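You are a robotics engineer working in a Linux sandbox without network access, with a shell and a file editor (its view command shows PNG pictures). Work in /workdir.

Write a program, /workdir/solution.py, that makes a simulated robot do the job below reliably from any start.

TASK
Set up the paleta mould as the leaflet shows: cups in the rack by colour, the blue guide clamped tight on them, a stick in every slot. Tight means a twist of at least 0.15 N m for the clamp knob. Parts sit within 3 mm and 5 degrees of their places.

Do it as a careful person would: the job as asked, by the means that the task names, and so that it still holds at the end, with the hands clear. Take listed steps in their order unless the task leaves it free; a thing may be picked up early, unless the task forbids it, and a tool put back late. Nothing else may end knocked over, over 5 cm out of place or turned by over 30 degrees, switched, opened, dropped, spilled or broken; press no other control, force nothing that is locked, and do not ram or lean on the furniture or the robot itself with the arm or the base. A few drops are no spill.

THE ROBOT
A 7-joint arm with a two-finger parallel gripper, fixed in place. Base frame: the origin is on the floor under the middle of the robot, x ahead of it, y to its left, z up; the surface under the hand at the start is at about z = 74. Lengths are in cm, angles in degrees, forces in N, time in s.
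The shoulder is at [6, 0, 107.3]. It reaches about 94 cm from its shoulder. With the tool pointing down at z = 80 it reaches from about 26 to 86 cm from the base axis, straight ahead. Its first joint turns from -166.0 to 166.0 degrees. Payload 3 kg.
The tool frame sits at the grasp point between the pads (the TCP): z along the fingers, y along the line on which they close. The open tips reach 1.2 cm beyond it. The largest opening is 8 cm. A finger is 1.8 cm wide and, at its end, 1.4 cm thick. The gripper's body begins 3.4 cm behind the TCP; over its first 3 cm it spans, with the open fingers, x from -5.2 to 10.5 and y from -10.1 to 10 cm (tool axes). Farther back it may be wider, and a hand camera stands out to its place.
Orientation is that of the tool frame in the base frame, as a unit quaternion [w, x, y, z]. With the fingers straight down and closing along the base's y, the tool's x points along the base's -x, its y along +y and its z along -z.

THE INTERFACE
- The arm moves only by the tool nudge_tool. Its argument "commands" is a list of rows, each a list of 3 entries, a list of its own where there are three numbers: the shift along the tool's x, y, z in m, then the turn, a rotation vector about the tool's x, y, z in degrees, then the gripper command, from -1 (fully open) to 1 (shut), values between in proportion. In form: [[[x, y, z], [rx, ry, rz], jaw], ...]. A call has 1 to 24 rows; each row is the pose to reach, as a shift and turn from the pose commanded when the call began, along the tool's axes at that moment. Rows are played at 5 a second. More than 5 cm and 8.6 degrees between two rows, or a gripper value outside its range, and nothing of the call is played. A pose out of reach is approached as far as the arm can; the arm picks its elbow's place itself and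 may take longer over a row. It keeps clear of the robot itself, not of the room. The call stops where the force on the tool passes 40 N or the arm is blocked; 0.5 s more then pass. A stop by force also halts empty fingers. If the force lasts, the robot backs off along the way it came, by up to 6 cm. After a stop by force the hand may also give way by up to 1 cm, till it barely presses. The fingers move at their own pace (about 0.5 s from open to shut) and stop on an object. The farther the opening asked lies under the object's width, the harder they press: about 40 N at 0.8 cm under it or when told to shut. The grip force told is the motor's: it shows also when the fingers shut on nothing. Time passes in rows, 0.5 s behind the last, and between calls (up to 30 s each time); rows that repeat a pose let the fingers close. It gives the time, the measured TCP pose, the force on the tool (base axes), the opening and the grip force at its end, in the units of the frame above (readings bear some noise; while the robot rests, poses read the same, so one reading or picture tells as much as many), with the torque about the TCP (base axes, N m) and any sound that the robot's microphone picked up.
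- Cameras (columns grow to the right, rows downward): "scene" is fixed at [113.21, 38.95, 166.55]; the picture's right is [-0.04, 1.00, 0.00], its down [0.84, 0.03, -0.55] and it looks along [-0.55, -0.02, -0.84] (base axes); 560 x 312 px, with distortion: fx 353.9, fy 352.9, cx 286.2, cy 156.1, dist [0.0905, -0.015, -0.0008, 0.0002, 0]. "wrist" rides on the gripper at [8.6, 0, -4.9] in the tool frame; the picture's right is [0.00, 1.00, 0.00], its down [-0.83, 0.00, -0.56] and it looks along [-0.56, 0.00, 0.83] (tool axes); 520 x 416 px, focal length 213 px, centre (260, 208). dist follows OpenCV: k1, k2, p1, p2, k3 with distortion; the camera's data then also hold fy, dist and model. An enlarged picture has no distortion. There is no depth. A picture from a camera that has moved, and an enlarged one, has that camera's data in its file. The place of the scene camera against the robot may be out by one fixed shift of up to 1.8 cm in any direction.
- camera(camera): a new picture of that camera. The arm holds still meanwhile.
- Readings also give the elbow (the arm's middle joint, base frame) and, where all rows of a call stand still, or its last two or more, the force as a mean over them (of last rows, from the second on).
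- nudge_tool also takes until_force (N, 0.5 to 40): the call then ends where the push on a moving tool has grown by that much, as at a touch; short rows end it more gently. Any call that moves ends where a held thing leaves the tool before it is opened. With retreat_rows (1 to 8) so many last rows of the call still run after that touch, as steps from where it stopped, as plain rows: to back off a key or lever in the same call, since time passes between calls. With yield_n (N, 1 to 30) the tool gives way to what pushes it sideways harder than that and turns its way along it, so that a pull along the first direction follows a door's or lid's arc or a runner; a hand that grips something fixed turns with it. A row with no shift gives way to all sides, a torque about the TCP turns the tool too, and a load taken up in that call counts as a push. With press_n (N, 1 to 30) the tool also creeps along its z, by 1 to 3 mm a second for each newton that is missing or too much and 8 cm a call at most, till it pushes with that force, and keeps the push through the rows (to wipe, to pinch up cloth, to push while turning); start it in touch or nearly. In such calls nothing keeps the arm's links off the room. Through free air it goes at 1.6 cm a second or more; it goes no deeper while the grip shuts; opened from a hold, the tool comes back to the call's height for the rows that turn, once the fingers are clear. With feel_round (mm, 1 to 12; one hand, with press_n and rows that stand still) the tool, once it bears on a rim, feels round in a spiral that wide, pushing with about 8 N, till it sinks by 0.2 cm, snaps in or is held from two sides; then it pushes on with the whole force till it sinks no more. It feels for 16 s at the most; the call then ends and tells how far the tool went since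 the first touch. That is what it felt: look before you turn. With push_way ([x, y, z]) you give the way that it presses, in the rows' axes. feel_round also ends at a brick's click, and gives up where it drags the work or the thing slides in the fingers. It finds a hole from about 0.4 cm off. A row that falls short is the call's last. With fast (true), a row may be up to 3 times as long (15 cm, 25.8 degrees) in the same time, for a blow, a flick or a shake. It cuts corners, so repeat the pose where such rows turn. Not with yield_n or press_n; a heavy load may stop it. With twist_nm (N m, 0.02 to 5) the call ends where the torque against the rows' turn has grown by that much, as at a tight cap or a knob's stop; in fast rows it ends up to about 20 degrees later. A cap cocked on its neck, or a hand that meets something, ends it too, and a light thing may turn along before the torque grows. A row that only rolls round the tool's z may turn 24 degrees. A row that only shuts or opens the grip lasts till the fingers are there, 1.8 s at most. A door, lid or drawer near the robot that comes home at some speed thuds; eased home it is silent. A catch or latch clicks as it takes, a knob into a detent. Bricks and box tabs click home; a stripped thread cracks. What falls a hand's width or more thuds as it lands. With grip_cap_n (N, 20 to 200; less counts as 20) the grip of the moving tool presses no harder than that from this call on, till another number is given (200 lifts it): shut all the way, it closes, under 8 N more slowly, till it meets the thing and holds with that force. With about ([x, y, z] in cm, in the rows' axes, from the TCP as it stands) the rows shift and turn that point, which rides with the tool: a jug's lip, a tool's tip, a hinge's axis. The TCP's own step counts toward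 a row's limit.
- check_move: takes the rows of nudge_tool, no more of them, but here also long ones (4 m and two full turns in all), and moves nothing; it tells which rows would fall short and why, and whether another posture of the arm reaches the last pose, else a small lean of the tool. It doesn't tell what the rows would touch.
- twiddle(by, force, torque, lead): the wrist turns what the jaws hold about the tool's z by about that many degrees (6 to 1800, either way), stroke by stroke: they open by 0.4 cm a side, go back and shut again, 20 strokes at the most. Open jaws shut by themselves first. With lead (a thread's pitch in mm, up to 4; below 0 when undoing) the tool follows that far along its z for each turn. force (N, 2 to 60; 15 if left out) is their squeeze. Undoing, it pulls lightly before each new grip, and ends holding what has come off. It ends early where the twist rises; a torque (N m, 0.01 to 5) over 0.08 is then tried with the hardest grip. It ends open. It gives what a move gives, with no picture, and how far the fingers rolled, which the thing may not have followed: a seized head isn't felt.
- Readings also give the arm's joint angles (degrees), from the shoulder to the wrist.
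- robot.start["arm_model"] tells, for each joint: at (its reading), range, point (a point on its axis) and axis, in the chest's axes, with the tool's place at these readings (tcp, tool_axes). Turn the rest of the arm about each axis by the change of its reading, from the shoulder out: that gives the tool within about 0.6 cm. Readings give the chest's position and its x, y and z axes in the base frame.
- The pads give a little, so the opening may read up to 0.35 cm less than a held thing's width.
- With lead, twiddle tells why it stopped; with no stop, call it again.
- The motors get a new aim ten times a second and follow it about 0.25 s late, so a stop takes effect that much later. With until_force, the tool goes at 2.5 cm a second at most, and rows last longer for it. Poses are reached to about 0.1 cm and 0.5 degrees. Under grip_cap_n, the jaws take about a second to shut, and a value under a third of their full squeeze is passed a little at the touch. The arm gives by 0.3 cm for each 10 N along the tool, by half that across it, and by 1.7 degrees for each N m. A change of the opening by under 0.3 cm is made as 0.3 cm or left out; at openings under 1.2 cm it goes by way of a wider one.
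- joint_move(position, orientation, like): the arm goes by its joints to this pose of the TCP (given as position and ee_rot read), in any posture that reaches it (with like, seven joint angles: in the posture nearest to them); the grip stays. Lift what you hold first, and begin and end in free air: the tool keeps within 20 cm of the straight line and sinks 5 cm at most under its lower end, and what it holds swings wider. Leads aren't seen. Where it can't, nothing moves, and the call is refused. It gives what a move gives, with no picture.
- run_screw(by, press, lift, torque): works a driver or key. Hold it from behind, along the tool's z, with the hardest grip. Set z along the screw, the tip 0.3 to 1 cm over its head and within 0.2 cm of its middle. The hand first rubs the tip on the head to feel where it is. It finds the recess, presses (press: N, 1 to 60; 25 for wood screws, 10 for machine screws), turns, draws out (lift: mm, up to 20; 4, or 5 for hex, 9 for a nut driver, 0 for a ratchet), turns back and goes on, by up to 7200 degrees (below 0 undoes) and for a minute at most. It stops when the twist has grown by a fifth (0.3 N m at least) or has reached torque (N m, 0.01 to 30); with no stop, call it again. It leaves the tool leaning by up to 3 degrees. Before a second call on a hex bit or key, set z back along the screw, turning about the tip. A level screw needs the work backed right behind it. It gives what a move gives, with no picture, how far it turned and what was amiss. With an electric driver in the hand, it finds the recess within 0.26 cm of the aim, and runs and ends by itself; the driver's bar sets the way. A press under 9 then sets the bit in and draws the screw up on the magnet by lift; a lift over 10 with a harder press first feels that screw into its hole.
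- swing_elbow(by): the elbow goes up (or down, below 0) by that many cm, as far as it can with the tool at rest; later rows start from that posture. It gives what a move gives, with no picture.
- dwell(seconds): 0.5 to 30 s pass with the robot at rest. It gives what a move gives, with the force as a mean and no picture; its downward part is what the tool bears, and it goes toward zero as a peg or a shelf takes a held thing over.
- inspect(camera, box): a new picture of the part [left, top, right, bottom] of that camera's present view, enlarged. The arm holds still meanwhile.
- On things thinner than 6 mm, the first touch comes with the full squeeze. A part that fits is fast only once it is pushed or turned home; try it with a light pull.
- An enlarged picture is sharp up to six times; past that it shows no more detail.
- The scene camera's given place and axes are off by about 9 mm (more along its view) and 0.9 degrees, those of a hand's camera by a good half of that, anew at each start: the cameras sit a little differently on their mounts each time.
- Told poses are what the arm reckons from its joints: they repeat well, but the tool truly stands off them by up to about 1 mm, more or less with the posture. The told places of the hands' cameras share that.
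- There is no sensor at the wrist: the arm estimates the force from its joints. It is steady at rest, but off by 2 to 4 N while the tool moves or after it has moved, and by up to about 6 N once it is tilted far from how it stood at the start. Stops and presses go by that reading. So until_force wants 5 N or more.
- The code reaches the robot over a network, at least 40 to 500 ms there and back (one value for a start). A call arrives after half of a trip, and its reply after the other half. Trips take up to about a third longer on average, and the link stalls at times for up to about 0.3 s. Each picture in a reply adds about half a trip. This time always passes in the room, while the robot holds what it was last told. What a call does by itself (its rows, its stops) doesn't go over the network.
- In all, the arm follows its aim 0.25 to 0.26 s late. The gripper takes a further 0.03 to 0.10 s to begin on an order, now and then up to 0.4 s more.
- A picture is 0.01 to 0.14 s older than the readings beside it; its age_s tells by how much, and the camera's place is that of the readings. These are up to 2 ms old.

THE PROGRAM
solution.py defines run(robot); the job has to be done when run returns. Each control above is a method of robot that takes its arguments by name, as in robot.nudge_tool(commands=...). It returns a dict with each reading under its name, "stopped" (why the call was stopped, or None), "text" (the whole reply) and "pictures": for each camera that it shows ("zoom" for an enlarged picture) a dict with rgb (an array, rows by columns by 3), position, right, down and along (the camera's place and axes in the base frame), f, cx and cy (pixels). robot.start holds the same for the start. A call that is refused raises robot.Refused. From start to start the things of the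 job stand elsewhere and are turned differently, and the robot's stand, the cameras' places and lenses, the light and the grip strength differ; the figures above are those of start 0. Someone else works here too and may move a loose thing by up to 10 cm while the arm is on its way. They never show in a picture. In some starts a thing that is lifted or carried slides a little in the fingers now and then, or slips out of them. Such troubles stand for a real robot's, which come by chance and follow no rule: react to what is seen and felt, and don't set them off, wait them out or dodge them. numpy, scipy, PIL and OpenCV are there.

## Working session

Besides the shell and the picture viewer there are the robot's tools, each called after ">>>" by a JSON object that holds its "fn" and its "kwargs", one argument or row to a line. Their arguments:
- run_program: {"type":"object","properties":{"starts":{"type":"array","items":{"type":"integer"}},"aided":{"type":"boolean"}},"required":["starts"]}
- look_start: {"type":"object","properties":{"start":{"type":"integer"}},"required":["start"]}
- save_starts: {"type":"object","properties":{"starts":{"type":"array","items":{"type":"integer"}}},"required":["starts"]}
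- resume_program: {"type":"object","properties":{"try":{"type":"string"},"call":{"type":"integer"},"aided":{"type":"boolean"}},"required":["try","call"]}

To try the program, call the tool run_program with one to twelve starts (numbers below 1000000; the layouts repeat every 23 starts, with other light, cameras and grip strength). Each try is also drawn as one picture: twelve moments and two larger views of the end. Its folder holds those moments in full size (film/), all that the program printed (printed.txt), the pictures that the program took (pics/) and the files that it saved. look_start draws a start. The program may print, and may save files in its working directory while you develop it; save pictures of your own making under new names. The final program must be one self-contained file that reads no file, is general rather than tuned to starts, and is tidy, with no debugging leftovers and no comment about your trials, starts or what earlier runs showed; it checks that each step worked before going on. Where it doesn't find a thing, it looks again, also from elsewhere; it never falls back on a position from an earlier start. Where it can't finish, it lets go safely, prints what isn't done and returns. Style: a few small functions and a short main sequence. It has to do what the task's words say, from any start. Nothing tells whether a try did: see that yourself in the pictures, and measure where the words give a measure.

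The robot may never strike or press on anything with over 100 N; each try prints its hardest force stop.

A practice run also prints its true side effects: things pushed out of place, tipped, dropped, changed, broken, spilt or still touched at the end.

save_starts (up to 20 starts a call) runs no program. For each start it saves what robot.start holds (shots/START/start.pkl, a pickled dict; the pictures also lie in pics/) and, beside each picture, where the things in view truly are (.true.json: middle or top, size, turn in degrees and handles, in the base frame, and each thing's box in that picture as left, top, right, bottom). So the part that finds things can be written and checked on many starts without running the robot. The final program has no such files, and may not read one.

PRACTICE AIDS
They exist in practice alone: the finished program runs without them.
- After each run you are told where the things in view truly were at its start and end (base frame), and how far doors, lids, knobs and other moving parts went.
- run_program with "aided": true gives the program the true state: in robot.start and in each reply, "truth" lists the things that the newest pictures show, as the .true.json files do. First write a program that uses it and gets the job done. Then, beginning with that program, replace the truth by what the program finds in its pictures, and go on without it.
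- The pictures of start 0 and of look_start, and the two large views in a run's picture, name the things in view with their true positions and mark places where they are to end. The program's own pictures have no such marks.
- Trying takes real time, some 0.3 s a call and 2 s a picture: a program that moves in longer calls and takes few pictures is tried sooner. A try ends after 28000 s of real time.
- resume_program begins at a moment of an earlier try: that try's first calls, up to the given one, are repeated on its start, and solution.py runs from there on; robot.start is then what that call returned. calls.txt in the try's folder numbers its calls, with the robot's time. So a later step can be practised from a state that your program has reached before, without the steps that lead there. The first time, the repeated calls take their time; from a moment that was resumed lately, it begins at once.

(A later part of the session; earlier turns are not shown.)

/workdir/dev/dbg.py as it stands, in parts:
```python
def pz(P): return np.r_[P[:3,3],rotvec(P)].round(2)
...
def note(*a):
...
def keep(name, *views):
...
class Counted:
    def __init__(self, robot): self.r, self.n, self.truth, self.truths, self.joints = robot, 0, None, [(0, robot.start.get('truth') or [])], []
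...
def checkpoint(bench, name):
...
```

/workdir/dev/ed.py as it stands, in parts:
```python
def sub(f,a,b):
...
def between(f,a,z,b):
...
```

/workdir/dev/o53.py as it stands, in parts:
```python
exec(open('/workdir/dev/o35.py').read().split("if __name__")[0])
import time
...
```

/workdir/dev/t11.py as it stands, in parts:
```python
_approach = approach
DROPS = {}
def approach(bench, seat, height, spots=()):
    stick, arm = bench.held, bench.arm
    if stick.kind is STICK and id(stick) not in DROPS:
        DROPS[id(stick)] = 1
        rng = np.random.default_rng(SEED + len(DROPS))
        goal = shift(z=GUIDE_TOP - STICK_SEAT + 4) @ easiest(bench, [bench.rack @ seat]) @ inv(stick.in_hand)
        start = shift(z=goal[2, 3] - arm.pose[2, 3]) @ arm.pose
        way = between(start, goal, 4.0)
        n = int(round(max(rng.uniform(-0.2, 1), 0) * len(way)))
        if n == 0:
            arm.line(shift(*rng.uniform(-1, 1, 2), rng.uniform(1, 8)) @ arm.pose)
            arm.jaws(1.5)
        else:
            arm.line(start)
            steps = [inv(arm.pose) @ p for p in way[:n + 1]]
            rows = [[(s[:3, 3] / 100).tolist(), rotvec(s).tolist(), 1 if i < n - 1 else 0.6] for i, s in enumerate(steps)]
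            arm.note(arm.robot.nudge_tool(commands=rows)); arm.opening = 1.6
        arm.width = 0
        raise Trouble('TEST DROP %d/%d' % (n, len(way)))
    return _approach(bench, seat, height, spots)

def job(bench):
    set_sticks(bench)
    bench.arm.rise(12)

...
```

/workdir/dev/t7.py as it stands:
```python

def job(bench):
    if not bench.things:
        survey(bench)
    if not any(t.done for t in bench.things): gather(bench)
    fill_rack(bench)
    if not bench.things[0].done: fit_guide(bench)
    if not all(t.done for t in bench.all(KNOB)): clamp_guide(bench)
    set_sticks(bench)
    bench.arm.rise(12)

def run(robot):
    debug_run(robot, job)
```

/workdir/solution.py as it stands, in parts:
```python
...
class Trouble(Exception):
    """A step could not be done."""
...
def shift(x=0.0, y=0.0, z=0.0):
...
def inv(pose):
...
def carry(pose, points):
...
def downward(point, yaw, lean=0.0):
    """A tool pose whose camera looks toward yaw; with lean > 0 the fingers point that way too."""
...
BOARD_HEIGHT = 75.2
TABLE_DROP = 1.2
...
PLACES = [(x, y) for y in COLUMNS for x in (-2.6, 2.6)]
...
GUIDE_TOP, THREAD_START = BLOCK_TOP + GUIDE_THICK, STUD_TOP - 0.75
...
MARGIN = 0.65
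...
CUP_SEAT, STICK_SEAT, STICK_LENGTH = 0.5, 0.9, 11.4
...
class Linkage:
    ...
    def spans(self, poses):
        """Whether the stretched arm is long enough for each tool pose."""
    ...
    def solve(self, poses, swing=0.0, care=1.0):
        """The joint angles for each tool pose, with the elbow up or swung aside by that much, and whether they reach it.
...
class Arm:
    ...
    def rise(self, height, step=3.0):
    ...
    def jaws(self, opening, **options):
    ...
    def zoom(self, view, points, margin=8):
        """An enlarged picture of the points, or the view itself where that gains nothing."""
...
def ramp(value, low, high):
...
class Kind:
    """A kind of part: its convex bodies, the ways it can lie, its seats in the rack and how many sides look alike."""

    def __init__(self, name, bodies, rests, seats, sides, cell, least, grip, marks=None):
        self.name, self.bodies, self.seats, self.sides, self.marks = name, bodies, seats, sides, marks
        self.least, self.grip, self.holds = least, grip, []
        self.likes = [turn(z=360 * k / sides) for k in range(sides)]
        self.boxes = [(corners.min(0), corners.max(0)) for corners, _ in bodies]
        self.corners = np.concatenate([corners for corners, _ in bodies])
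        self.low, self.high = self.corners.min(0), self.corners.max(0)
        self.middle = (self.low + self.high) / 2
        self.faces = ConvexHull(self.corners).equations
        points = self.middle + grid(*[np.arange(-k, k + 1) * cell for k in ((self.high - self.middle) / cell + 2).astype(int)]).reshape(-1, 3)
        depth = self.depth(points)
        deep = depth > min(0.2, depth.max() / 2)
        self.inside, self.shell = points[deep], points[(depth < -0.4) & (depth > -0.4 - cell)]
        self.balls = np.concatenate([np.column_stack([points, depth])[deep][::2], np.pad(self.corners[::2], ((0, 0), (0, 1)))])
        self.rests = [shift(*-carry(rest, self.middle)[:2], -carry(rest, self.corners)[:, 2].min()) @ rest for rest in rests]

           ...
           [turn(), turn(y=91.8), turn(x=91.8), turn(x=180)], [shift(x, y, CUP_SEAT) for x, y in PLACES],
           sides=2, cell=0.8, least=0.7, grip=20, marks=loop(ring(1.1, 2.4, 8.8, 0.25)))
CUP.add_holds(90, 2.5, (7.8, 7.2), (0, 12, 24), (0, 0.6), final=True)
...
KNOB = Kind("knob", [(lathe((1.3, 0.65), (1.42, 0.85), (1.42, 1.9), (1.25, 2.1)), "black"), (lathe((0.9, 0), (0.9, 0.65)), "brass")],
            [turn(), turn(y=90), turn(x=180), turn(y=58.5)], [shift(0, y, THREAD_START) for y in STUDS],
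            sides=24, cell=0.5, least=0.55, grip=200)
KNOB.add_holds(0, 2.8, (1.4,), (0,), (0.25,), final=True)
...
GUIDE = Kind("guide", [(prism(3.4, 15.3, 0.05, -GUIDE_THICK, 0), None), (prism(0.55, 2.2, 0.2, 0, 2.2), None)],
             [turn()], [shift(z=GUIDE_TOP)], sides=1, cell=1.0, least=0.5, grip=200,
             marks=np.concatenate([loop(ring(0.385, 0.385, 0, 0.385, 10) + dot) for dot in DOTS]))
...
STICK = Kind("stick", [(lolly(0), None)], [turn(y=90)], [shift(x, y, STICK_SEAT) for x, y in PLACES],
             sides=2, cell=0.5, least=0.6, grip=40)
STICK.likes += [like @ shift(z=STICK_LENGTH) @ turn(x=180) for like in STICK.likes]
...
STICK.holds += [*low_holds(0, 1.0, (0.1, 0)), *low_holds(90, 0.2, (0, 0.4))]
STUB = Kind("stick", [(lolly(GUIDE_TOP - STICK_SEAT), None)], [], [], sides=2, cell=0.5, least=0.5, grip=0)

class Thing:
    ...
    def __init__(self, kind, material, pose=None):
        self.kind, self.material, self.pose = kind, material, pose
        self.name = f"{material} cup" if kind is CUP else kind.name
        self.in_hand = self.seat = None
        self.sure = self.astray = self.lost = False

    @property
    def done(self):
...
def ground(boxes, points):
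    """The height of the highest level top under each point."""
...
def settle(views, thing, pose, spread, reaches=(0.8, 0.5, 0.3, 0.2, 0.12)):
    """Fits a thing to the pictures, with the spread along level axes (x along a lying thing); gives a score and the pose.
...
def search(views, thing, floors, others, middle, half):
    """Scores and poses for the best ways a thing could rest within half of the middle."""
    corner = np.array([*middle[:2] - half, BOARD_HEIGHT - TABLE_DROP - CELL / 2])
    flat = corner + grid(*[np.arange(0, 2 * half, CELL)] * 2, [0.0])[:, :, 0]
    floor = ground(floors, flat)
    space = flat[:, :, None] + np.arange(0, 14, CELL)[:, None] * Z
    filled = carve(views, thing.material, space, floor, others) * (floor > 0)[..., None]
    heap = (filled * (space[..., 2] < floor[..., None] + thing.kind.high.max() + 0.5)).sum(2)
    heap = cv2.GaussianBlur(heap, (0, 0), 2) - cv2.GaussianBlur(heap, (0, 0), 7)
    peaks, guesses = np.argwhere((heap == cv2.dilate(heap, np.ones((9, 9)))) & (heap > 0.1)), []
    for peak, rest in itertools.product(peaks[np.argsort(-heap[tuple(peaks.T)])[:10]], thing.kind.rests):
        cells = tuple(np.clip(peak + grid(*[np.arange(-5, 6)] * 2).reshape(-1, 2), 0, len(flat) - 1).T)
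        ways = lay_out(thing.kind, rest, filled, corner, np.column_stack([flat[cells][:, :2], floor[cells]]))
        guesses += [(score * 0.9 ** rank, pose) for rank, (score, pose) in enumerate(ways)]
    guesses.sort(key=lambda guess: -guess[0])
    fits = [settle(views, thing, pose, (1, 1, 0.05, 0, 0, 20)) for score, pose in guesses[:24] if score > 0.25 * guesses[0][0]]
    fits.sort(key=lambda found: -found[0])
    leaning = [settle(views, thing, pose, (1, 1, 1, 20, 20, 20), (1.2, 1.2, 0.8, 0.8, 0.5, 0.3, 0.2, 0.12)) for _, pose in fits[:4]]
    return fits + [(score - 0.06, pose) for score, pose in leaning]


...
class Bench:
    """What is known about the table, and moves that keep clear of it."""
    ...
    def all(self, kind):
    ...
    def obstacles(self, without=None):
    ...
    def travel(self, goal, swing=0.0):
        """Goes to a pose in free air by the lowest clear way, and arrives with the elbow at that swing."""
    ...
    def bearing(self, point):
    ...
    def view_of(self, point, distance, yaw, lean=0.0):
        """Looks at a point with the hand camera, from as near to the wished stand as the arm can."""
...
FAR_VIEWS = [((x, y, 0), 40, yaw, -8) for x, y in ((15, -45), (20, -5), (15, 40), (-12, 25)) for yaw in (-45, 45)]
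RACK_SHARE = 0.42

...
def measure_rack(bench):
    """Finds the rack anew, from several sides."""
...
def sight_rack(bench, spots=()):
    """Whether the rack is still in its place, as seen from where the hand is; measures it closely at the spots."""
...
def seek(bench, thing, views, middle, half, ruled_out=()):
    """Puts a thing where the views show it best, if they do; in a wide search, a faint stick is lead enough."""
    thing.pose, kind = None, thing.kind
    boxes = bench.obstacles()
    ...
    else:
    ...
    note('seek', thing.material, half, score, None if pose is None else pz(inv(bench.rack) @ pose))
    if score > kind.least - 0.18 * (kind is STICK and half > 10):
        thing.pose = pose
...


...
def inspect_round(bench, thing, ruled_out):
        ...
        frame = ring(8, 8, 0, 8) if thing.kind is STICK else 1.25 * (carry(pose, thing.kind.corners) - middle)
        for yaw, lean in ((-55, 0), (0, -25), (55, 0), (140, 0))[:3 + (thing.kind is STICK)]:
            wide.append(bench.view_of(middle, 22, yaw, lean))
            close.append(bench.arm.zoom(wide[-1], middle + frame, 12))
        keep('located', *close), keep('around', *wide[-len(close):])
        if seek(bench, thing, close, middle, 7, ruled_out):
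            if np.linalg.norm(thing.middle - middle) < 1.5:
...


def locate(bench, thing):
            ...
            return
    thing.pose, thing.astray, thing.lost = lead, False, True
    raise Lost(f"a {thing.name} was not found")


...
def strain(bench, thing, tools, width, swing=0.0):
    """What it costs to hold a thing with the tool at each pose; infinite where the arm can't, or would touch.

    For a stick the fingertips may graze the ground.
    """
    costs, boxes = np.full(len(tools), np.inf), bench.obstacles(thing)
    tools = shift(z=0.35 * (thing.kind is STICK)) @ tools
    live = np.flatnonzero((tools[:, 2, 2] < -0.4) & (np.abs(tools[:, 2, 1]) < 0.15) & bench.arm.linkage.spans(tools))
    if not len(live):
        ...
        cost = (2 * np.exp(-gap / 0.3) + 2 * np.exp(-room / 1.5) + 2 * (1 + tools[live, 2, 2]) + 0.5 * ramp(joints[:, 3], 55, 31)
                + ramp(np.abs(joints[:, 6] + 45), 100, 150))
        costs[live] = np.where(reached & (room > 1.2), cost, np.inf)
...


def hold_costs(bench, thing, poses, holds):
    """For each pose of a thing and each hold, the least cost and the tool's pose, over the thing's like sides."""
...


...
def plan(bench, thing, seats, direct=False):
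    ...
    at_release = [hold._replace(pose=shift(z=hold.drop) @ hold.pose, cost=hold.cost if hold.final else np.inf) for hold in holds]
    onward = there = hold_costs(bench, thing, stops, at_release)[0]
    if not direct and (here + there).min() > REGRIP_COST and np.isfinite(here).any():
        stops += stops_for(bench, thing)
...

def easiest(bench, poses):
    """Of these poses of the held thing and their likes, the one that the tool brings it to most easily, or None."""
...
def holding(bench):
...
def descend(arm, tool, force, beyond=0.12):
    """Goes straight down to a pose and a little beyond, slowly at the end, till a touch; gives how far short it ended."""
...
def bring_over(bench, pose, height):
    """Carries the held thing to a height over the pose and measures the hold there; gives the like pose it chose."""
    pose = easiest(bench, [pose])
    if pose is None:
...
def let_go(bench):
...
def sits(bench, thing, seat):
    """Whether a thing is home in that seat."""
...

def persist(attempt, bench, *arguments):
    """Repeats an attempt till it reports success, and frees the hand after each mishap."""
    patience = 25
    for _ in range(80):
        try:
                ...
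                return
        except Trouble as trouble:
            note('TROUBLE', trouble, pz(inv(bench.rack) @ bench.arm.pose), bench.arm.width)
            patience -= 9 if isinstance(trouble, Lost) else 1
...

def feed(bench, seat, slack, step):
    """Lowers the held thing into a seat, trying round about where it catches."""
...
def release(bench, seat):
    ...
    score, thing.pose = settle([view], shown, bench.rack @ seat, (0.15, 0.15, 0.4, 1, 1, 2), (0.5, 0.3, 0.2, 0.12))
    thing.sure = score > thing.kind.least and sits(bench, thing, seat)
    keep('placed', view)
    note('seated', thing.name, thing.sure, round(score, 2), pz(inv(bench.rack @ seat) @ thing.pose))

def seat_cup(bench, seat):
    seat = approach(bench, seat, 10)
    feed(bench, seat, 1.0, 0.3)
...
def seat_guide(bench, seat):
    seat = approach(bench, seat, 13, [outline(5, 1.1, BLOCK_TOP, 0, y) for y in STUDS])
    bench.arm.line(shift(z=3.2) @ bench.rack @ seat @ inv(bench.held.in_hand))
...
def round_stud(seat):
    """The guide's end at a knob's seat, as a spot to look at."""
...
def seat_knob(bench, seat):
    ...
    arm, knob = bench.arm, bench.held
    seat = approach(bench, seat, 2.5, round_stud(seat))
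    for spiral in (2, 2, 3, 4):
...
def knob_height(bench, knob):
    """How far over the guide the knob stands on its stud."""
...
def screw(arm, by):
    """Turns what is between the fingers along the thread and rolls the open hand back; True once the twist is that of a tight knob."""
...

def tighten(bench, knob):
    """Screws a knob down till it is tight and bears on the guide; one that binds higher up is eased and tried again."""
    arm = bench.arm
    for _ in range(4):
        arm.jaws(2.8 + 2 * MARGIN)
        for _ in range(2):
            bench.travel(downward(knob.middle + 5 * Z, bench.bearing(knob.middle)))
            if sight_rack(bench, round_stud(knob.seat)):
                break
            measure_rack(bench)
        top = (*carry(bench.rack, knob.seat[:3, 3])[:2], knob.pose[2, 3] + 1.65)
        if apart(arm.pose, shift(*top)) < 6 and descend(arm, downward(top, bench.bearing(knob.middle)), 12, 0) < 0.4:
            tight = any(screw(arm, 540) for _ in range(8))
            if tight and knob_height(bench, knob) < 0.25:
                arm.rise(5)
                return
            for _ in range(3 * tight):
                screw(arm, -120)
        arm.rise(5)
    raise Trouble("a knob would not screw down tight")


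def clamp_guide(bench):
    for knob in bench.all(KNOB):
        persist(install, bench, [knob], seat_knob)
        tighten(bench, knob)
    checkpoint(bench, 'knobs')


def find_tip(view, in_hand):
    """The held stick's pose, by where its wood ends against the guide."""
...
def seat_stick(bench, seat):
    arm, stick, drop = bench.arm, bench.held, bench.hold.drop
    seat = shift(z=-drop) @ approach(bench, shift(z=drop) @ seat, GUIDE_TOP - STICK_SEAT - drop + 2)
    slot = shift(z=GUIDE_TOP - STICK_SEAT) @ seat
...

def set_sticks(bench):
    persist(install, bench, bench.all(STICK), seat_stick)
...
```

```bash
cd /workdir && cat dev/ed.py dev/ev.sh dev/sh.sh && cat src/d_see.py src/e_survey.py
```

```text
def sub(f,a,b):
    f='/workdir/src/'+f+'.py'; s=open(f).read(); assert a in s,(f,a); open(f,'w').write(s.replace(a,b,1))
def between(f,a,z,b):
    f='/workdir/src/'+f+'.py'; s=open(f).read(); i=s.index(a); j=s.index(z,i+1) if z else len(s); open(f,'w').write(s[:i]+b+s[j:])
#!/bin/sh
# events of runs
for r in "$@"; do echo "== $r"; grep -E "TROUBLE|  !|BYST|CHECK|RACK|FAR|RAKE|END|Trouble:" runs/$r/out.txt | grep -vE "it sank and bears|None .'hardest press|as was asked|twist at" | sed 's/CHECKPOINT /@/; s/  */ /g; s/; the commanded pose.*{}//' | cut -c1-${W:-110} | awk '{k=$0; sub(/^\[[0-9]*\]/,"",k); k=substr(k,1,30); if(k==p){n++} else {if(n)printf "(x%d)",n+1; n=0; printf "%s%s", (index($0,"@")?" ":"\n"), $0}; p=k} END{print ""}'; done
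#!/bin/sh
# sh.sh RUN FROM TO [exclude pattern]
awk -v a=$2 -v b=$3 '{n=$1; gsub(/[][]/,"",n); if ($1 ~ /^\[[0-9]+\]$/) c=n+0; if (c>=a && c<=b) print}' /workdir/runs/$1/out.txt | grep -vE "${4:-zzzz}" | sed 's/  */ /g; s/array//g; s/np.float64//g; s/\[ /[/g; s/\. / /g' | cut -c1-${W:-150}


# ---------------------------------------------------------------- pictures

def camera_pose(picture):
    pose = shift(*picture["position"])
    pose[:3, :3] = Rotation.from_matrix(np.transpose([picture[k] for k in ("right", "down", "along")])).as_matrix()
    return pose


class View:
    """One picture with its camera."""

    def __init__(self, arm, camera, picture):
        self.arm, self.camera, self.rgb = arm, camera, picture["rgb"]
        self.told, self.tool, self.width = camera_pose(picture), arm.pose, arm.width
        self.focal = np.array([picture["f"], picture.get("fy", picture["f"])])
        self.centre = np.array([picture["cx"], picture["cy"]]) - 0.5
        self.dist = picture.get("dist")
        self.tints = {}

    @property
    def pose(self):
        return self.told @ self.arm.skew[self.camera]

    def project(self, points):
        local = carry(inv(self.pose), points)
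        flat = np.clip(local[..., :2] / np.maximum(local[..., 2:], 1e-3), -9, 9)
        if self.dist is not None:
            k1, k2, p1, p2, k3 = self.dist
            x, y = flat[..., 0], flat[..., 1]
            r = np.minimum(x * x + y * y, 1.5)
            flat = flat * (1 + r * (k1 + r * (k2 + r * k3)))[..., None] + np.stack(
                [2 * p1 * x * y + p2 * (r + 2 * x * x), p1 * (r + 2 * y * y) + 2 * p2 * x * y], -1)
        return flat * self.focal + self.centre

    def scale(self, points):
        """Pixels to the cm at the points."""
        return self.focal[0] / np.linalg.norm(points - self.pose[:3, 3], axis=-1)

    def sees(self, points):
        """Which points lie in the picture and are not hidden by the hand that carries the camera."""
        pixels = self.project(points)
        seen = ((pixels > 2) & (pixels < np.array(self.rgb.shape[1::-1]) - 3)).all(-1)
        if self.camera == "wrist":
            eye, local = carry(inv(self.tool), self.pose[:3, 3]), carry(inv(self.tool), points)
            for x in (1.0, 0.0, -1.0):
                share = (x - eye[0]) / np.minimum(local[..., 0] - eye[0], -1e-3)
                hit = eye + share[..., None] * (local - eye)
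                aside = np.abs(hit[..., 1]) - self.width / 2
                finger = (aside > -0.1) & (aside < 1.6 + 0.5 * np.maximum(-hit[..., 2], 0)) & (hit[..., 2] < 1.35)
                seen &= ~((share < 1) & (finger | (hit[..., 2] < -2.6)))
        return seen

    def sample(self, image, points):
        return pick(image, self.project(points))

    def tint(self, name):
        """A map of how much each pixel looks like the named material; 0.5 is the border."""
        self.tints = self.tints or tints(self.rgb * self.arm.gain[self.camera], self.focal[0])
        return self.tints[name]


def pick(image, pixels):
    """The image's values at pixels of any array shape."""
    flat = np.float32(pixels).reshape(-1, 2)
    padded = np.concatenate([flat, np.zeros((-len(flat) % 256, 2), np.float32)]).reshape(-1, 256, 2)
    values = cv2.remap(image, padded, None, cv2.INTER_LINEAR, borderMode=cv2.BORDER_REPLICATE)
    return values.reshape(-1, *image.shape[2:])[:len(flat)].reshape(*pixels.shape[:-1], *image.shape[2:])


def ramp(value, low, high):
    return np.clip((value - low) / (high - low), 0, 1)


def tints(rgb, focal):
    """For each material, a map of how much each pixel looks like it."""
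    rgb = cv2.GaussianBlur(np.float32(rgb), (0, 0), 0.7)
    r, g, b = np.moveaxis(rgb, -1, 0)
    total = r + g + b + 10
    u, v = (r - g) / total, (g - b) / total
    maps = {"red": ramp(u, 0.2, 0.34) * ramp(v, 0.19, 0.12),
            "yellow": ramp(v - 0.35 * u, 0.115, 0.19) * ramp(u, -0.02, 0.04),
            "green": ramp(np.minimum(-u, v), 0.02, 0.1),
            "purple": ramp(np.minimum(1.5 * u, -v), 0.02, 0.12),
            "brass": ramp(v + 0.5 * u, 0.2, 0.27) * ramp(u, 0.0, 0.05),
            "black": ramp(total, 330, 200) * ramp(u + v + 9 / total, -0.06, -0.015) * ramp(u + v, 0.2, 0.13),
            "blue": ramp(-v, 0.03, 0.1) * ramp(u, 0.05, 0.02) * ramp(u - v, 0.0, 0.035),
            "warm": (r - b) / (r + b + 6),
            "wood": ramp(u + v, 0.03, 0.1) * ramp(total, 50, 110),
            "white": ramp(np.abs(u + v - 0.03), 0.13, 0.09) * ramp(total, 200, 330),
            "any": np.sqrt(rgb / 255)}
    hollows = {name: binary_fill_holes(maps[name] > 0.5) & (maps[name] <= 0.5) for name in COLOURS}
    for name in COLOURS:
        maps[name][np.any(list(hollows.values()), 0)] = 0
        maps[name][hollows[name]] = 1
    maps["cup"] = np.max([maps[name] for name in COLOURS], 0)
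    maps["cover"] = np.maximum(maps["cup"], maps["blue"])
    maps["black"] *= 1 - maps["cup"]
    maps["knob"] = np.maximum(maps["black"], maps["brass"])
    maps["pale"] = np.log(g + 8) - 3 * u + 0.6 * maps["wood"]
    pale = cv2.GaussianBlur(maps["pale"], (0, 0), focal / 300)
    ridge = cv2.morphologyEx(pale, cv2.MORPH_TOPHAT, np.ones((int(focal / 24) * 2 + 1,) * 2, np.uint8))
    maps["stick"] = ramp(ridge, 0.05, 0.14) * maps["wood"] * (1 - maps["cup"])
    return maps


def balance(view, board):
    """Sets the camera's colour gains so that the board's wood has its usual colour."""
    points = carry(board, grid(np.arange(-10, 21.0), np.arange(-38, 39.0), [0.0]).reshape(-1, 3))
    colours = view.sample(np.float32(view.rgb), points[view.sees(points)])
    warm = (colours[:, 0] - colours[:, 2]) / (colours[:, 0] + colours[:, 2] + 6)
    colours = colours[(warm > np.percentile(warm, 45)) & (warm < np.percentile(warm, 85))]
    view.arm.gain[view.camera] = WOOD / np.median(colours[colours[:, 1] >= np.median(colours[:, 1])], 0)
    view.tints = {}


# ---------------------------------------------------------------- fitting edges

def along(edges, spacing):
    """Points spread along the edges, and the way each edge runs."""
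    counts = np.round(np.linalg.norm(edges[:, 1] - edges[:, 0], axis=1) / spacing + 0.3).astype(int)
    which = np.repeat(np.arange(len(edges)), counts)
    share = (np.arange(len(which)) - np.repeat(np.cumsum(counts) - counts, counts) + 0.5) / counts[which]
    ways = edges[which, 1] - edges[which, 0]
    return edges[which, 0] + ways * share[:, None], unit(ways)


def silhouette(view, pose, corners):
    """The edges that bound a convex body in the picture; the body lies to their left."""
    return loop(corners[cv2.convexHull(np.float32(view.project(carry(pose, corners))), clockwise=True, returnPoints=False)[:, 0]])


def snap(view, pose, edges, material, reach):
    """Searches across the edges, up to reach cm, for where the picture shows them."""
    points, ways = along(edges, max(0.2, np.linalg.norm(edges[:, 1] - edges[:, 0], axis=1).sum() / 300))
    seen = view.sees(carry(pose, points))
    points, ways = points[seen], ways[seen]
    if len(points) < 4:
        return None
    pixels, scale = view.project(carry(pose, points)), view.scale(carry(pose, points))
    run = unit(view.project(carry(pose, points + 0.02 * ways)) - pixels)
    normal = np.stack([-run[:, 1], run[:, 0]], 1)
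    span = np.maximum(reach * scale, 2.5)
    offsets = span[:, None] * np.linspace(-1, 1, 25)
    spots = pixels[:, None] + offsets[..., None] * normal[:, None]
    gap = np.maximum(span / 10, 0.8)[:, None, None] * normal[:, None]

    def drop(image, gap):
        return np.mean([pick(image, spots + k * run[:, None] - gap) - pick(image, spots + k * run[:, None] + gap) for k in (-1.5, 0, 1.5)], 0)

    change = drop(view.tint("any"), gap)
    step = 3 * np.linalg.norm(change, axis=-1)
    if material == "dark":
        step = np.maximum(-2 * change.sum(-1), 0)
    elif material == "warm":
        step = np.maximum(drop(view.tint(material), gap), 0)
    elif material != "any":
        step *= np.clip(drop(view.tint(material), 2.5 * gap) + (0.1 if reach > 0.3 else 0.7), 0.05, 1)
    best = np.clip((step * (1 - 0.5 * np.linspace(-1, 1, 25) ** 2)).argmax(1), 1, 23)
    rows = np.arange(len(best))
    before, peak, after = step[rows, best - 1], step[rows, best], step[rows, best + 1]
    nudge = np.clip((after - before) / np.maximum(4 * peak - 2 * (before + after), 1e-4), -1, 1)
    found = pixels + (offsets[rows, best] + nudge * span / 12)[:, None] * normal
    return points, found, normal, np.clip(peak / 0.25, 0, 1), 1 / np.maximum(scale * reach / 5, 0.6)


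def fit(views, pose, shape, spread, reaches, about=np.eye(4)):
    """Moves a pose till the shape's edges meet the pictures' edges.

    shape(view, pose) lists (edges, material); spread holds the expected errors of the three shifts
    and turns, in the frame `about` of the thing, with 0 for those that stay. Gives the pose and the
    share of the edges that was found.
    """
    spread = np.array(spread, float)
    free, values, base, back = spread > 0, np.zeros(np.count_nonzero(spread)), pose @ about, inv(about)

    def posed(values):
        full = np.zeros(6)
        full[free] = values * spread[free]
        return base @ shift(*full[:3]) @ turn(*full[3:]) @ back

    def misses(values):
        moved = posed(values)
        return np.concatenate([((view.project(carry(moved, points)) - found) * normal).sum(1) * sharpness
                               for view, (points, found, normal, _, sharpness) in matches])

    share = 0.0
    for reach in reaches:
        matches = [(view, snap(view, pose, edges, material, reach)) for view in views for edges, material in shape(view, pose)]
        matches = [(view, match) for view, match in matches if match]
        if not matches:
            return pose, 0.0
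        strength = np.concatenate([match[3] for _, match in matches])
        miss = misses(values)
        slope = np.stack([misses(values + 1e-3 * row) - miss for row in np.eye(len(values))], 1) / 1e-3
        step = np.zeros(len(values))
        for softness in (4, 2, 1.5, 1, 1):
            weight = strength / (1 + ((miss + slope @ step) / softness) ** 2) ** 2
            step = -np.linalg.solve((slope.T * weight) @ slope + 4 * np.eye(len(values)), (slope.T * weight) @ miss + 4 * values)
        values = values + step
        pose, share = posed(values), np.mean(strength * (np.abs(miss + slope @ step) < 1.5))
    return pose, share


def fixed(edges, material="any"):
    return lambda view, pose: [(edges, material)]


# ---------------------------------------------------------------- the board and what is fixed on it

def overhead(pose, half, cell):
    """A square grid of points on the plane of pose; rows run along x."""
    axis = np.arange(-half, half + cell / 2, cell)
    return carry(pose, grid(axis, axis, [0.0])[:, :, 0])


def best_match(picture, pattern, cell, yaws):
    """The level pose, from the picture's middle, at which the pattern fits best, and how well."""
    size, best = len(picture), (-1.0, None)
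    pattern = np.float32(pattern - pattern.mean())
    for yaw in yaws:
        turned = cv2.warpAffine(picture, cv2.getRotationMatrix2D(((size - 1) / 2,) * 2, -yaw, 1), (size, size),
                                borderMode=cv2.BORDER_REPLICATE)
        _, score, _, corner = cv2.minMaxLoc(cv2.matchTemplate(turned, pattern, cv2.TM_CCORR) / (pattern ** 2).sum())
        if score > best[0]:
            best = score, turn(z=yaw) @ shift(*(np.array(corner[::-1]) + np.array(pattern.shape) / 2 - size / 2) * cell)
    return best[1], best[0]


def spot(views, material, near, size, half, yaws):
    """Where on the plane of near a rectangle of the material stands out best, and how well."""
    cell, margin = 0.25, min(size) / 4 + 0.5
    points = overhead(near, half, cell)
    seen = [view.sees(points) for view in views]
    shown = sum(view.sample(view.tint(material), points) * mask for view, mask in zip(views, seen))
    picture = np.float32(shown / np.maximum(sum(seen), min(len(views), 2)))
    spots = grid(*[np.arange(-count, count + 1) * cell for count in ((np.array(size) / 2 + margin) // cell)])
    pose, score = best_match(picture, ramp((np.array(size) / 2 - np.abs(spots)).min(-1), -cell / 2, cell / 2), cell, yaws)
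    return near @ pose, score


def find_board(view):
    """The board's frame, roughly: a warm board on a cool table, with the blue guide on the label's side."""
    x, y = np.moveaxis(grid(np.arange(-24, 24.1), np.arange(-48, 48.1)), -1, 0)
    pattern = np.where((np.abs(x) < 16.4) & (np.abs(y) < 39.9), np.where(np.abs(y) < 16, 0.5, 1.0), 0.0)
    plane = shift(z=BOARD_HEIGHT)
    points = overhead(plane, 130, 1.0)
    warm = np.where(view.sees(points), np.clip(view.sample(view.tint("warm"), points), -0.1, 0.25), np.float32(0.03))
    pose, score = best_match(warm, pattern, 1.0, np.arange(0, 180, 3))
    if score < 0.12:
        return None
    middle = plane @ pose
    balance(view, middle @ shift(-5.4))
    guide = spot_guide(view, middle @ shift(z=2))
    if guide is None:
        return None
    board = middle @ turn(z=0 if (inv(middle) @ guide)[0, 3] > 0 else 180) @ shift(-5.4)
    return fit([view], board, fixed(BOARD_EDGES, "warm"), (3, 3, 0, 0, 0, 3), (3, 1.5, 0.8))[0]


def find_leaflet(view, board):
    """The leaflet's foot: where a pale panel that faces the board stands out most from what is round it."""
    points, ways = along(LEAFLET_EDGES, 2.5)
    outward = np.cross(ways, LEAFLET_FACE[:3, 2])
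    spots = grid(np.arange(-30, -8, 0.7), np.arange(-42, 42, 0.7), [-TABLE_DROP]).reshape(-1, 1, 3)
    pale, best = view.tint("any").min(-1) + view.tint("any")[..., 0], (-9, None)
    for yaw in np.arange(-16, 17, 2):
        inner, outer = (carry(board, spots + carry(turn(z=yaw), points + side * outward)) for side in (-0.7, 0.7))
        score = (np.clip(view.sample(pale, inner) - view.sample(pale, outer), -0.15, 0.25) * view.sees(outer)).mean(1)
        if score.max() > best[0]:
            best = score.max(), board @ level(spots[score.argmax(), 0], yaw)
    return best[1] if best[0] > 0.05 else None


def find_dots(view, pose, reach):
    """The pixel of each of the guide's dark dots near where pose puts it; NaN where there is none."""
    patch = grid(*[np.arange(-reach - 0.6, reach + 0.61, 0.04)] * 2, [0.0])[:, :, 0]
    middle, found = len(patch) // 2, np.full((len(DOTS), 2), np.nan)
    for i, dot in enumerate(DOTS):
        values = view.sample(view.tint("any")[..., 2].copy(), carry(pose, dot + patch)) ** 2
        ground = np.percentile(values, 75)
        dark = np.clip((ground - values) / max(ground - np.percentile(values, 3), 1e-3), 0, 1)
        count, labels, stats, centres = cv2.connectedComponentsWithStats(np.uint8(dark > 0.5))
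        round_ones = [k for k in range(1, count) if 170 < stats[k, 4] < 420 and 14 < stats[k, 2:4].min() and stats[k, 2:4].max() < 26]
        if round_ones and values.min() < 0.8 * ground:
            k = min(round_ones, key=lambda k: np.linalg.norm(centres[k] - middle))
            weight = np.clip(dark * 1.6 - 0.3, 0, 1) * cv2.dilate(np.uint8(labels == k), np.ones((5, 5)))
            spot = carry(pose, dot + (patch * weight[..., None]).sum((0, 1)) / weight.sum())
            if view.sees(spot + 0.4 * np.array([X, -X, Y, -Y])).all():
                found[i] = view.project(spot)
    return found


def spot_guide(view, near):
    """The guide's pose, roughly, on the plane of near."""
    pose, score = spot([view], "blue", near, (6.8, 30.5), 30, np.arange(-90, 90, 1.5))
    return pose if score > 0.15 else None


def find_pads(view):
    """The pixels of the outer corners of the two dark finger pads."""
    steps, corners = np.arange(-0.6, 0.6, 0.01), PADS.copy()
    for corner in corners:
        outward = np.sign(corner[1]) * Y
        for across, run in ((outward, -Z), (Z, -outward)):
            points = corner + grid(steps, np.arange(0.3, 0.7, 0.05)) @ [across, run]
            bright = view.sample(view.tint("any"), carry(view.tool, points)).mean((1, 2))
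            corner += across * steps[np.convolve(np.gradient(bright), np.hanning(15), "same").argmax()]
    return view.project(carry(view.tool, corners))


def calibrate(arm, views, guesses, pads):
    """Finds how the hand camera truly sits, and the guide's pose, from its dots and from views of the open fingers."""
    dots = [find_dots(view, guess, 0.7) for view, guess in zip(views, guesses)]
    if sum(np.isfinite(found[:, 0]).sum() >= 8 for found in dots) < 3:
        return None
    corners = np.median([find_pads(view) for view in pads], 0) if pads else None

    def misses(values):
        arm.skew["wrist"] = shift(*values[:3]) @ turn(*values[3:6])
        points = carry(guesses[0] @ shift(*values[6:9]) @ turn(z=values[9]), DOTS)
        far = [np.nan_to_num((view.project(points) - found) / view.scale(points)[:, None] / 0.02).ravel()
               for view, found in zip(views, dots)]
        near = [(view.project(carry(view.tool, PADS)) - corners).ravel() / 0.07 for view in pads[-1:]]
        return np.concatenate(far + near + [values[:6] / 0.6, values[8:9] / 0.03])

    values = least_squares(misses, np.zeros(10)).x
    values = least_squares(misses, values, loss="soft_l1").x
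    left = np.abs(misses(values))
    return guesses[0] @ shift(*values[6:9]) @ turn(z=values[9]) if np.median(left[left > 0]) < 2 else None


def rack_shape(view, pose):
    """The edges of the rack's windows, end blocks and studs that neither a cup nor the guide covers."""
    points, ways = along(RACK_EDGES, 0.6)
    bare = view.sample(cv2.dilate(view.tint("cover"), np.ones((7, 7))), carry(pose, points)) < 0.5
    pieces = np.stack([points - 0.3 * ways, points + 0.3 * ways], 1)[bare]
    return [(pieces, "any")] + [(silhouette(view, pose, STUD + y * Y), "any") for y in STUDS]


def covered_rack_shape(view, pose):
    """The dots of the guide on the rack."""
    return [(GUIDE.marks + GUIDE_TOP * Z, "dark")]


def find_rack(views, near):
    """The pose of the open rack within 15 cm of near, and the share of its edges that was found."""
    top, _ = spot(views, "white", near @ shift(z=WINDOW_TOP), (10.4, 30.6), 32, np.arange(-60, 60, 1.5))
    guesses = [top @ shift(x, y, -WINDOW_TOP) for x in (-0.3, 0.3) for y in np.arange(-8, 8.1, 0.8)]
    return max((fit(views, guess, rack_shape, (1, 1, 0, 0, 0, 2), (0.8, 0.5, 0.3, 0.15, 0.1)) for guess in guesses),
               key=lambda found: found[1])


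def find_covered_rack(views, near):
    """The same for the rack with the guide on it."""
    top, _ = spot(views, "blue", near @ shift(z=GUIDE_TOP), (6.8, 30.5), 32, np.arange(-60, 60, 1.0))
    return max((fit(views, top @ shift(0, y, -GUIDE_TOP), covered_rack_shape, (0.5, 0.5, 0, 0, 0, 1), (0.6, 0.4, 0.25, 0.15, 0.1))
                for y in np.arange(-2, 2.1, 0.5)), key=lambda found: found[1])
```

```bash
cd /workdir && cp -r src src_bak1 && cat > /tmp/e1.py <<'EOF'
import sys; sys.path.insert(0,'/workdir/dev')
from ed import *
sub('f_things','''    def __init__(self, name, bodies, rests, seats, sides, cell, least, grip, marks=None):
        self.name, self.bodies, self.seats, self.sides, self.marks = name, bodies, seats, sides, marks
        self.least, self.grip, self.holds = least, grip, []''','''    def __init__(self, name, bodies, rests, seats, sides, cell, least, grip=0, hover=0.0, marks=None):
        self.name, self.bodies, self.seats, self.sides, self.marks = name, bodies, seats, sides, marks
        self.least, self.grip, self.hover, self.holds = least, grip, hover, []''')
sub('f_things','''    """A kind of part: its convex bodies, the ways it can lie, its seats in the rack and how many sides look alike."""
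''','''    """A kind of part: its convex bodies, the ways it can lie, its seats in the rack and how many sides look alike.

    Least is the score at which it counts as seen, grip the force to hold it, hover the height from which it is lowered.
    """
''')
sub('f_things','least=0.7, grip=20,','least=0.7, grip=20, hover=10.0,')
sub('f_things','least=0.55, grip=200)','least=0.55, grip=200, hover=2.5)')
sub('f_things','least=0.5, grip=200,','least=0.5, grip=200, hover=13.0,')
sub('f_things','least=0.6, grip=40)','least=0.6, grip=40, hover=GUIDE_TOP - STICK_SEAT + 2)')
sub('f_things','least=0.5, grip=0)','least=0.5)')
sub('f_things','''        self.sure = self.astray = self.lost = False
''','''        self.sure = self.astray = self.lost = False
        self.searches = 0
''')
sub('f_things','''    fits.sort(key=lambda found: -found[0])
    leaning''','''    fits = sorted([(score - 0.03 * (0.1 < abs(pose[2, 2]) < 0.9), pose) for score, pose in fits], key=lambda found: -found[0])
    leaning''')
sub('h_find','''if they do; in a wide search, a faint stick is lead enough."""''','''if they do; a faint stick will do as a lead, or after searches in vain."""''')
sub('h_find','''    if score > kind.least - 0.18 * (kind is STICK and half > 10):''','''    if score > kind.least - (0.18 if half > 10 else 0.05 * min(thing.searches, 2)) * (kind is STICK):''')
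sub('h_find','''        for yaw, lean in ((-55, 0), (0, -25), (55, 0), (140, 0))[:3 + (thing.kind is STICK)]:
            wide.append(bench.view_of(middle, 22, yaw, lean))
            close.append(bench.arm.zoom(wide[-1], middle + frame, 12))
        keep('located', *close), keep('around', *wide[-len(close):])
''','''        for yaw, lean in CLOSE_VIEWS[:6 if thing.kind is STICK else 3]:
            view = bench.view_of(middle, 22, yaw, lean)
            wide += [view] * (lean <= 0)
            close.append(bench.arm.zoom(view, middle + frame, 12))
        keep('located', *close), keep('around', *wide[-4:])
''')
sub('h_find','''RACK_SHARE = 0.42''','''CLOSE_VIEWS = [(-55, 0), (0, -25), (55, 0), (100, 15), (140, 0), (-110, 15)]
RACK_SHARE = 0.42''')
sub('h_find','''    thing.pose, thing.astray, thing.lost = lead, False, True
''','''    thing.pose, thing.astray, thing.lost, thing.searches = lead, False, True, thing.searches + 1
''')
sub('i_plan','''    For a stick the fingertips may graze the ground.
    """
    costs, boxes = np.full(len(tools), np.inf), bench.obstacles(thing)
    tools = shift(z=0.35 * (thing.kind is STICK)) @ tools
    live = np.flatnonzero((tools[:, 2, 2] < -0.4) & (np.abs(tools[:, 2, 1]) < 0.15) & bench.arm.linkage.spans(tools))''',
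'''    For a stick the fingertips may graze the ground, and close at a slope.
    """
    costs, boxes = np.full(len(tools), np.inf), bench.obstacles(thing)
    graze, slope = (0.35, 0.35) if thing.kind is STICK else (0.0, 0.15)
    tools = shift(z=graze) @ tools
    live = np.flatnonzero((tools[:, 2, 2] < -0.4) & (np.abs(tools[:, 2, 1]) < slope) & bench.arm.linkage.spans(tools))''')
sub('i_plan','''                + ramp(np.abs(joints[:, 6] + 45), 100, 150))''','''                + ramp(np.abs(joints[:, 6] + 45), 100, 150) + ramp(np.abs(tools[live, 2, 1]), 0.1, 0.3))''')
sub('i_plan','''def hold_costs(''','''def with_headroom(bench, costs, tools, heights):
    """The costs of tool poses, infinite where the arm can't also hold the tool that much higher."""
    live, raised = np.isfinite(costs), np.array(tools)
    raised[..., 2, 3] += heights
    if live.any():
        live[live] = bench.arm.linkage.solve(raised[live], care=0.6)[1]
    return np.where(live, costs, np.inf)


def hold_costs(''')
sub('i_plan','''    onward = there = hold_costs(bench, thing, stops, at_release)[0]
''','''    onward = there = with_headroom(bench, *hold_costs(bench, thing, stops, at_release), [thing.kind.hover - hold.drop for hold in holds])
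''')
between('i_plan','def easiest(',None,'''def easiest(bench, poses, height=4.0):
    """Of these poses of the held thing and their likes, the one that the tool lowers it to most easily from that height, or None."""
    poses = [pose @ like for pose in poses for like in bench.held.kind.likes]
    tools = shift(z=0.3) @ np.array(poses) @ inv(bench.held.in_hand)
    costs = with_headroom(bench, strain(bench, bench.held, tools, bench.arm.width), tools, height)
    return poses[costs.argmin()] if np.isfinite(costs.min()) else None
''')
sub('j_handle','pose = easiest(bench, [pose])','pose = easiest(bench, [pose], height)')
sub('j_handle','''        except Trouble as trouble:
            note(''','''        except (Trouble, bench.arm.robot.Refused) as trouble:
            note(''')
between('k_steps','def approach(','def feed(','''def approach(bench, seat, spots=()):
    """Carries the held thing over a seat and measures hold and rack there; gives the seat, turned as suits the hand."""
    drop, hover = bench.hold.drop, bench.held.kind.hover
    pose = inv(bench.rack) @ bring_over(bench, bench.rack @ shift(z=drop) @ seat, hover - drop)
    if not sight_rack(bench, spots):
        measure_rack(bench)
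        pose = inv(bench.rack) @ bring_over(bench, bench.rack @ pose, hover - drop)
    return shift(z=-drop) @ pose


''')
sub('k_steps','seat = approach(bench, seat, 10)','seat = approach(bench, seat)')
sub('k_steps','approach(bench, seat, 13, [','approach(bench, seat, [')
sub('k_steps','approach(bench, seat, 2.5, round','approach(bench, seat, round')
sub('k_steps','seat = shift(z=-drop) @ approach(bench, shift(z=drop) @ seat, GUIDE_TOP - STICK_SEAT - drop + 2)','seat = approach(bench, seat)')
sub('k_steps','''    thing.sure = score > thing.kind.least and sits(bench, thing, seat)
''','''    thing.sure = score > thing.kind.least and sits(bench, thing, seat)
    thing.seat = seat if thing.sure else None
''')
between('k_steps','def tighten(','def find_tip(','''def tighten(bench, knob):
    """Screws a knob down; True once it is tight and bears on the guide. One that binds higher up is eased for another try."""
    arm = bench.arm
    arm.jaws(2.8 + 2 * MARGIN)
    bench.travel(downward(knob.middle + 5 * Z, bench.bearing(knob.middle)))
    if not sight_rack(bench, round_stud(knob.seat)):
        measure_rack(bench)
        bench.travel(downward(knob.middle + 5 * Z, bench.bearing(knob.middle)))
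    top = (*carry(bench.rack, knob.seat[:3, 3])[:2], knob.pose[2, 3] + 1.65)
    if descend(arm, downward(top, bench.bearing(knob.middle)), 12, 0) > 0.4:
        raise Trouble("the fingers met something at a knob")
    tight = any(screw(arm, 540) for _ in range(8))
    if knob_height(bench, knob) < 0.25 and tight:
        arm.rise(5)
        return True
    for _ in range(3 * tight):
        screw(arm, -120)
    raise Trouble("a knob would not screw down tight")


def clamp_guide(bench):
    for knob in bench.all(KNOB):
        persist(install, bench, [knob], seat_knob)
        persist(tighten, bench, knob, patience=4)
    checkpoint(bench, 'knobs')


''')
sub('j_handle','''def persist(attempt, bench, *arguments):
    """Repeats an attempt till it reports success, and frees the hand after each mishap."""
    patience = 25
''','''def persist(attempt, bench, *arguments, patience=25):
    """Repeats an attempt till it reports success, and frees the hand after each mishap."""
''')
between('k_steps','def set_sticks(',None,'''def review(bench):
    """Looks at the sticks in their slots from several sides; one that is not there has gone astray."""
    tops = carry(bench.rack, [(x, y, z) for x, y in PLACES for z in (GUIDE_TOP, GUIDE_TOP + 3)])
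    views = [bench.arm.zoom(bench.view_of(tops.mean(0), 26, yaw), tops, 12) for yaw in (-35, 0, 35)]
    keep('review', *views)
    for stick in bench.all(STICK):
        score, stick.pose = settle(views, stick.seated, bench.rack @ stick.seat, (0.15, 0.15, 0.4, 1, 1, 2), (0.5, 0.3, 0.2, 0.12))
        note('review', score, pz(inv(bench.rack @ stick.seat) @ stick.pose))
        if score < STUB.least or not sits(bench, stick, stick.seat):
            stick.seat, stick.astray = None, True


def set_sticks(bench):
    persist(install, bench, bench.all(STICK), seat_stick)
    checkpoint(bench, 'sticks')
    review(bench)
    persist(install, bench, bench.all(STICK), seat_stick)


def withdraw(bench):
    """Sets down what may still be held and takes the hand clear."""
    arm = bench.arm
    if holding(bench):
        descend(arm, shift(z=BOARD_HEIGHT - TABLE_DROP - arm.pose[2, 3]) @ arm.pose, 6)
        let_go(bench)
    arm.rise(max(BOARD_HEIGHT + 28 - arm.pose[2, 3], 2))
''')
EOF
python3 /tmp/e1.py && cat > src/z_main.py <<'EOF'


# ---------------------------------------------------------------- the job

STEPS = [("parts found", survey), ("parts within reach", gather), ("cups in the rack", fill_rack), ("guide on the cups", fit_guide),
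         ("guide clamped", clamp_guide), ("sticks in the slots", set_sticks)]


def run(robot):
    bench, left = Bench(robot), list(STEPS)
    try:
        while left:
            left[0][1](bench)
            left.pop(0)
        print("The mould is set up.")
    except (Trouble, robot.Refused) as trouble:
        print(f"Not done: {', '.join(name for name, _ in left)} ({trouble}).")
    finally:
        withdraw(bench)
EOF
cat > dev/final <<'EOF'
#!/bin/sh
cd /workdir && cat src/[a-z]_*.py | grep -vE '^\s*(note|keep|checkpoint)\(' > solution.py && python3 -c "import solution" && grep -nE 'LOG|pz\(|checkpoint|keep\(' solution.py; wc solution.py
EOF
chmod +x dev/final; dev/final
sed -i 's/    bench.arm.rise(12)/    withdraw(bench)/' dev/t7.py dev/t11.py
python3 - <<'EOF'
s=open('/workdir/dev/t11.py').read()
s=s.replace("def approach(bench, seat, height, spots=()):","def approach(bench, seat, spots=()):").replace("_approach(bench, seat, height, spots)","_approach(bench, seat, spots)")
open('/workdir/dev/t11.py','w').write(s)
EOF
dev/mk t7; ls runs | tail -3; grep -n "Refused" dev/dbg.py
```

```text
  2101  13726 106528 solution.py
037_start18
038_start21
039_start21
16:        if not callable(f) or k == 'Refused': return f
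```

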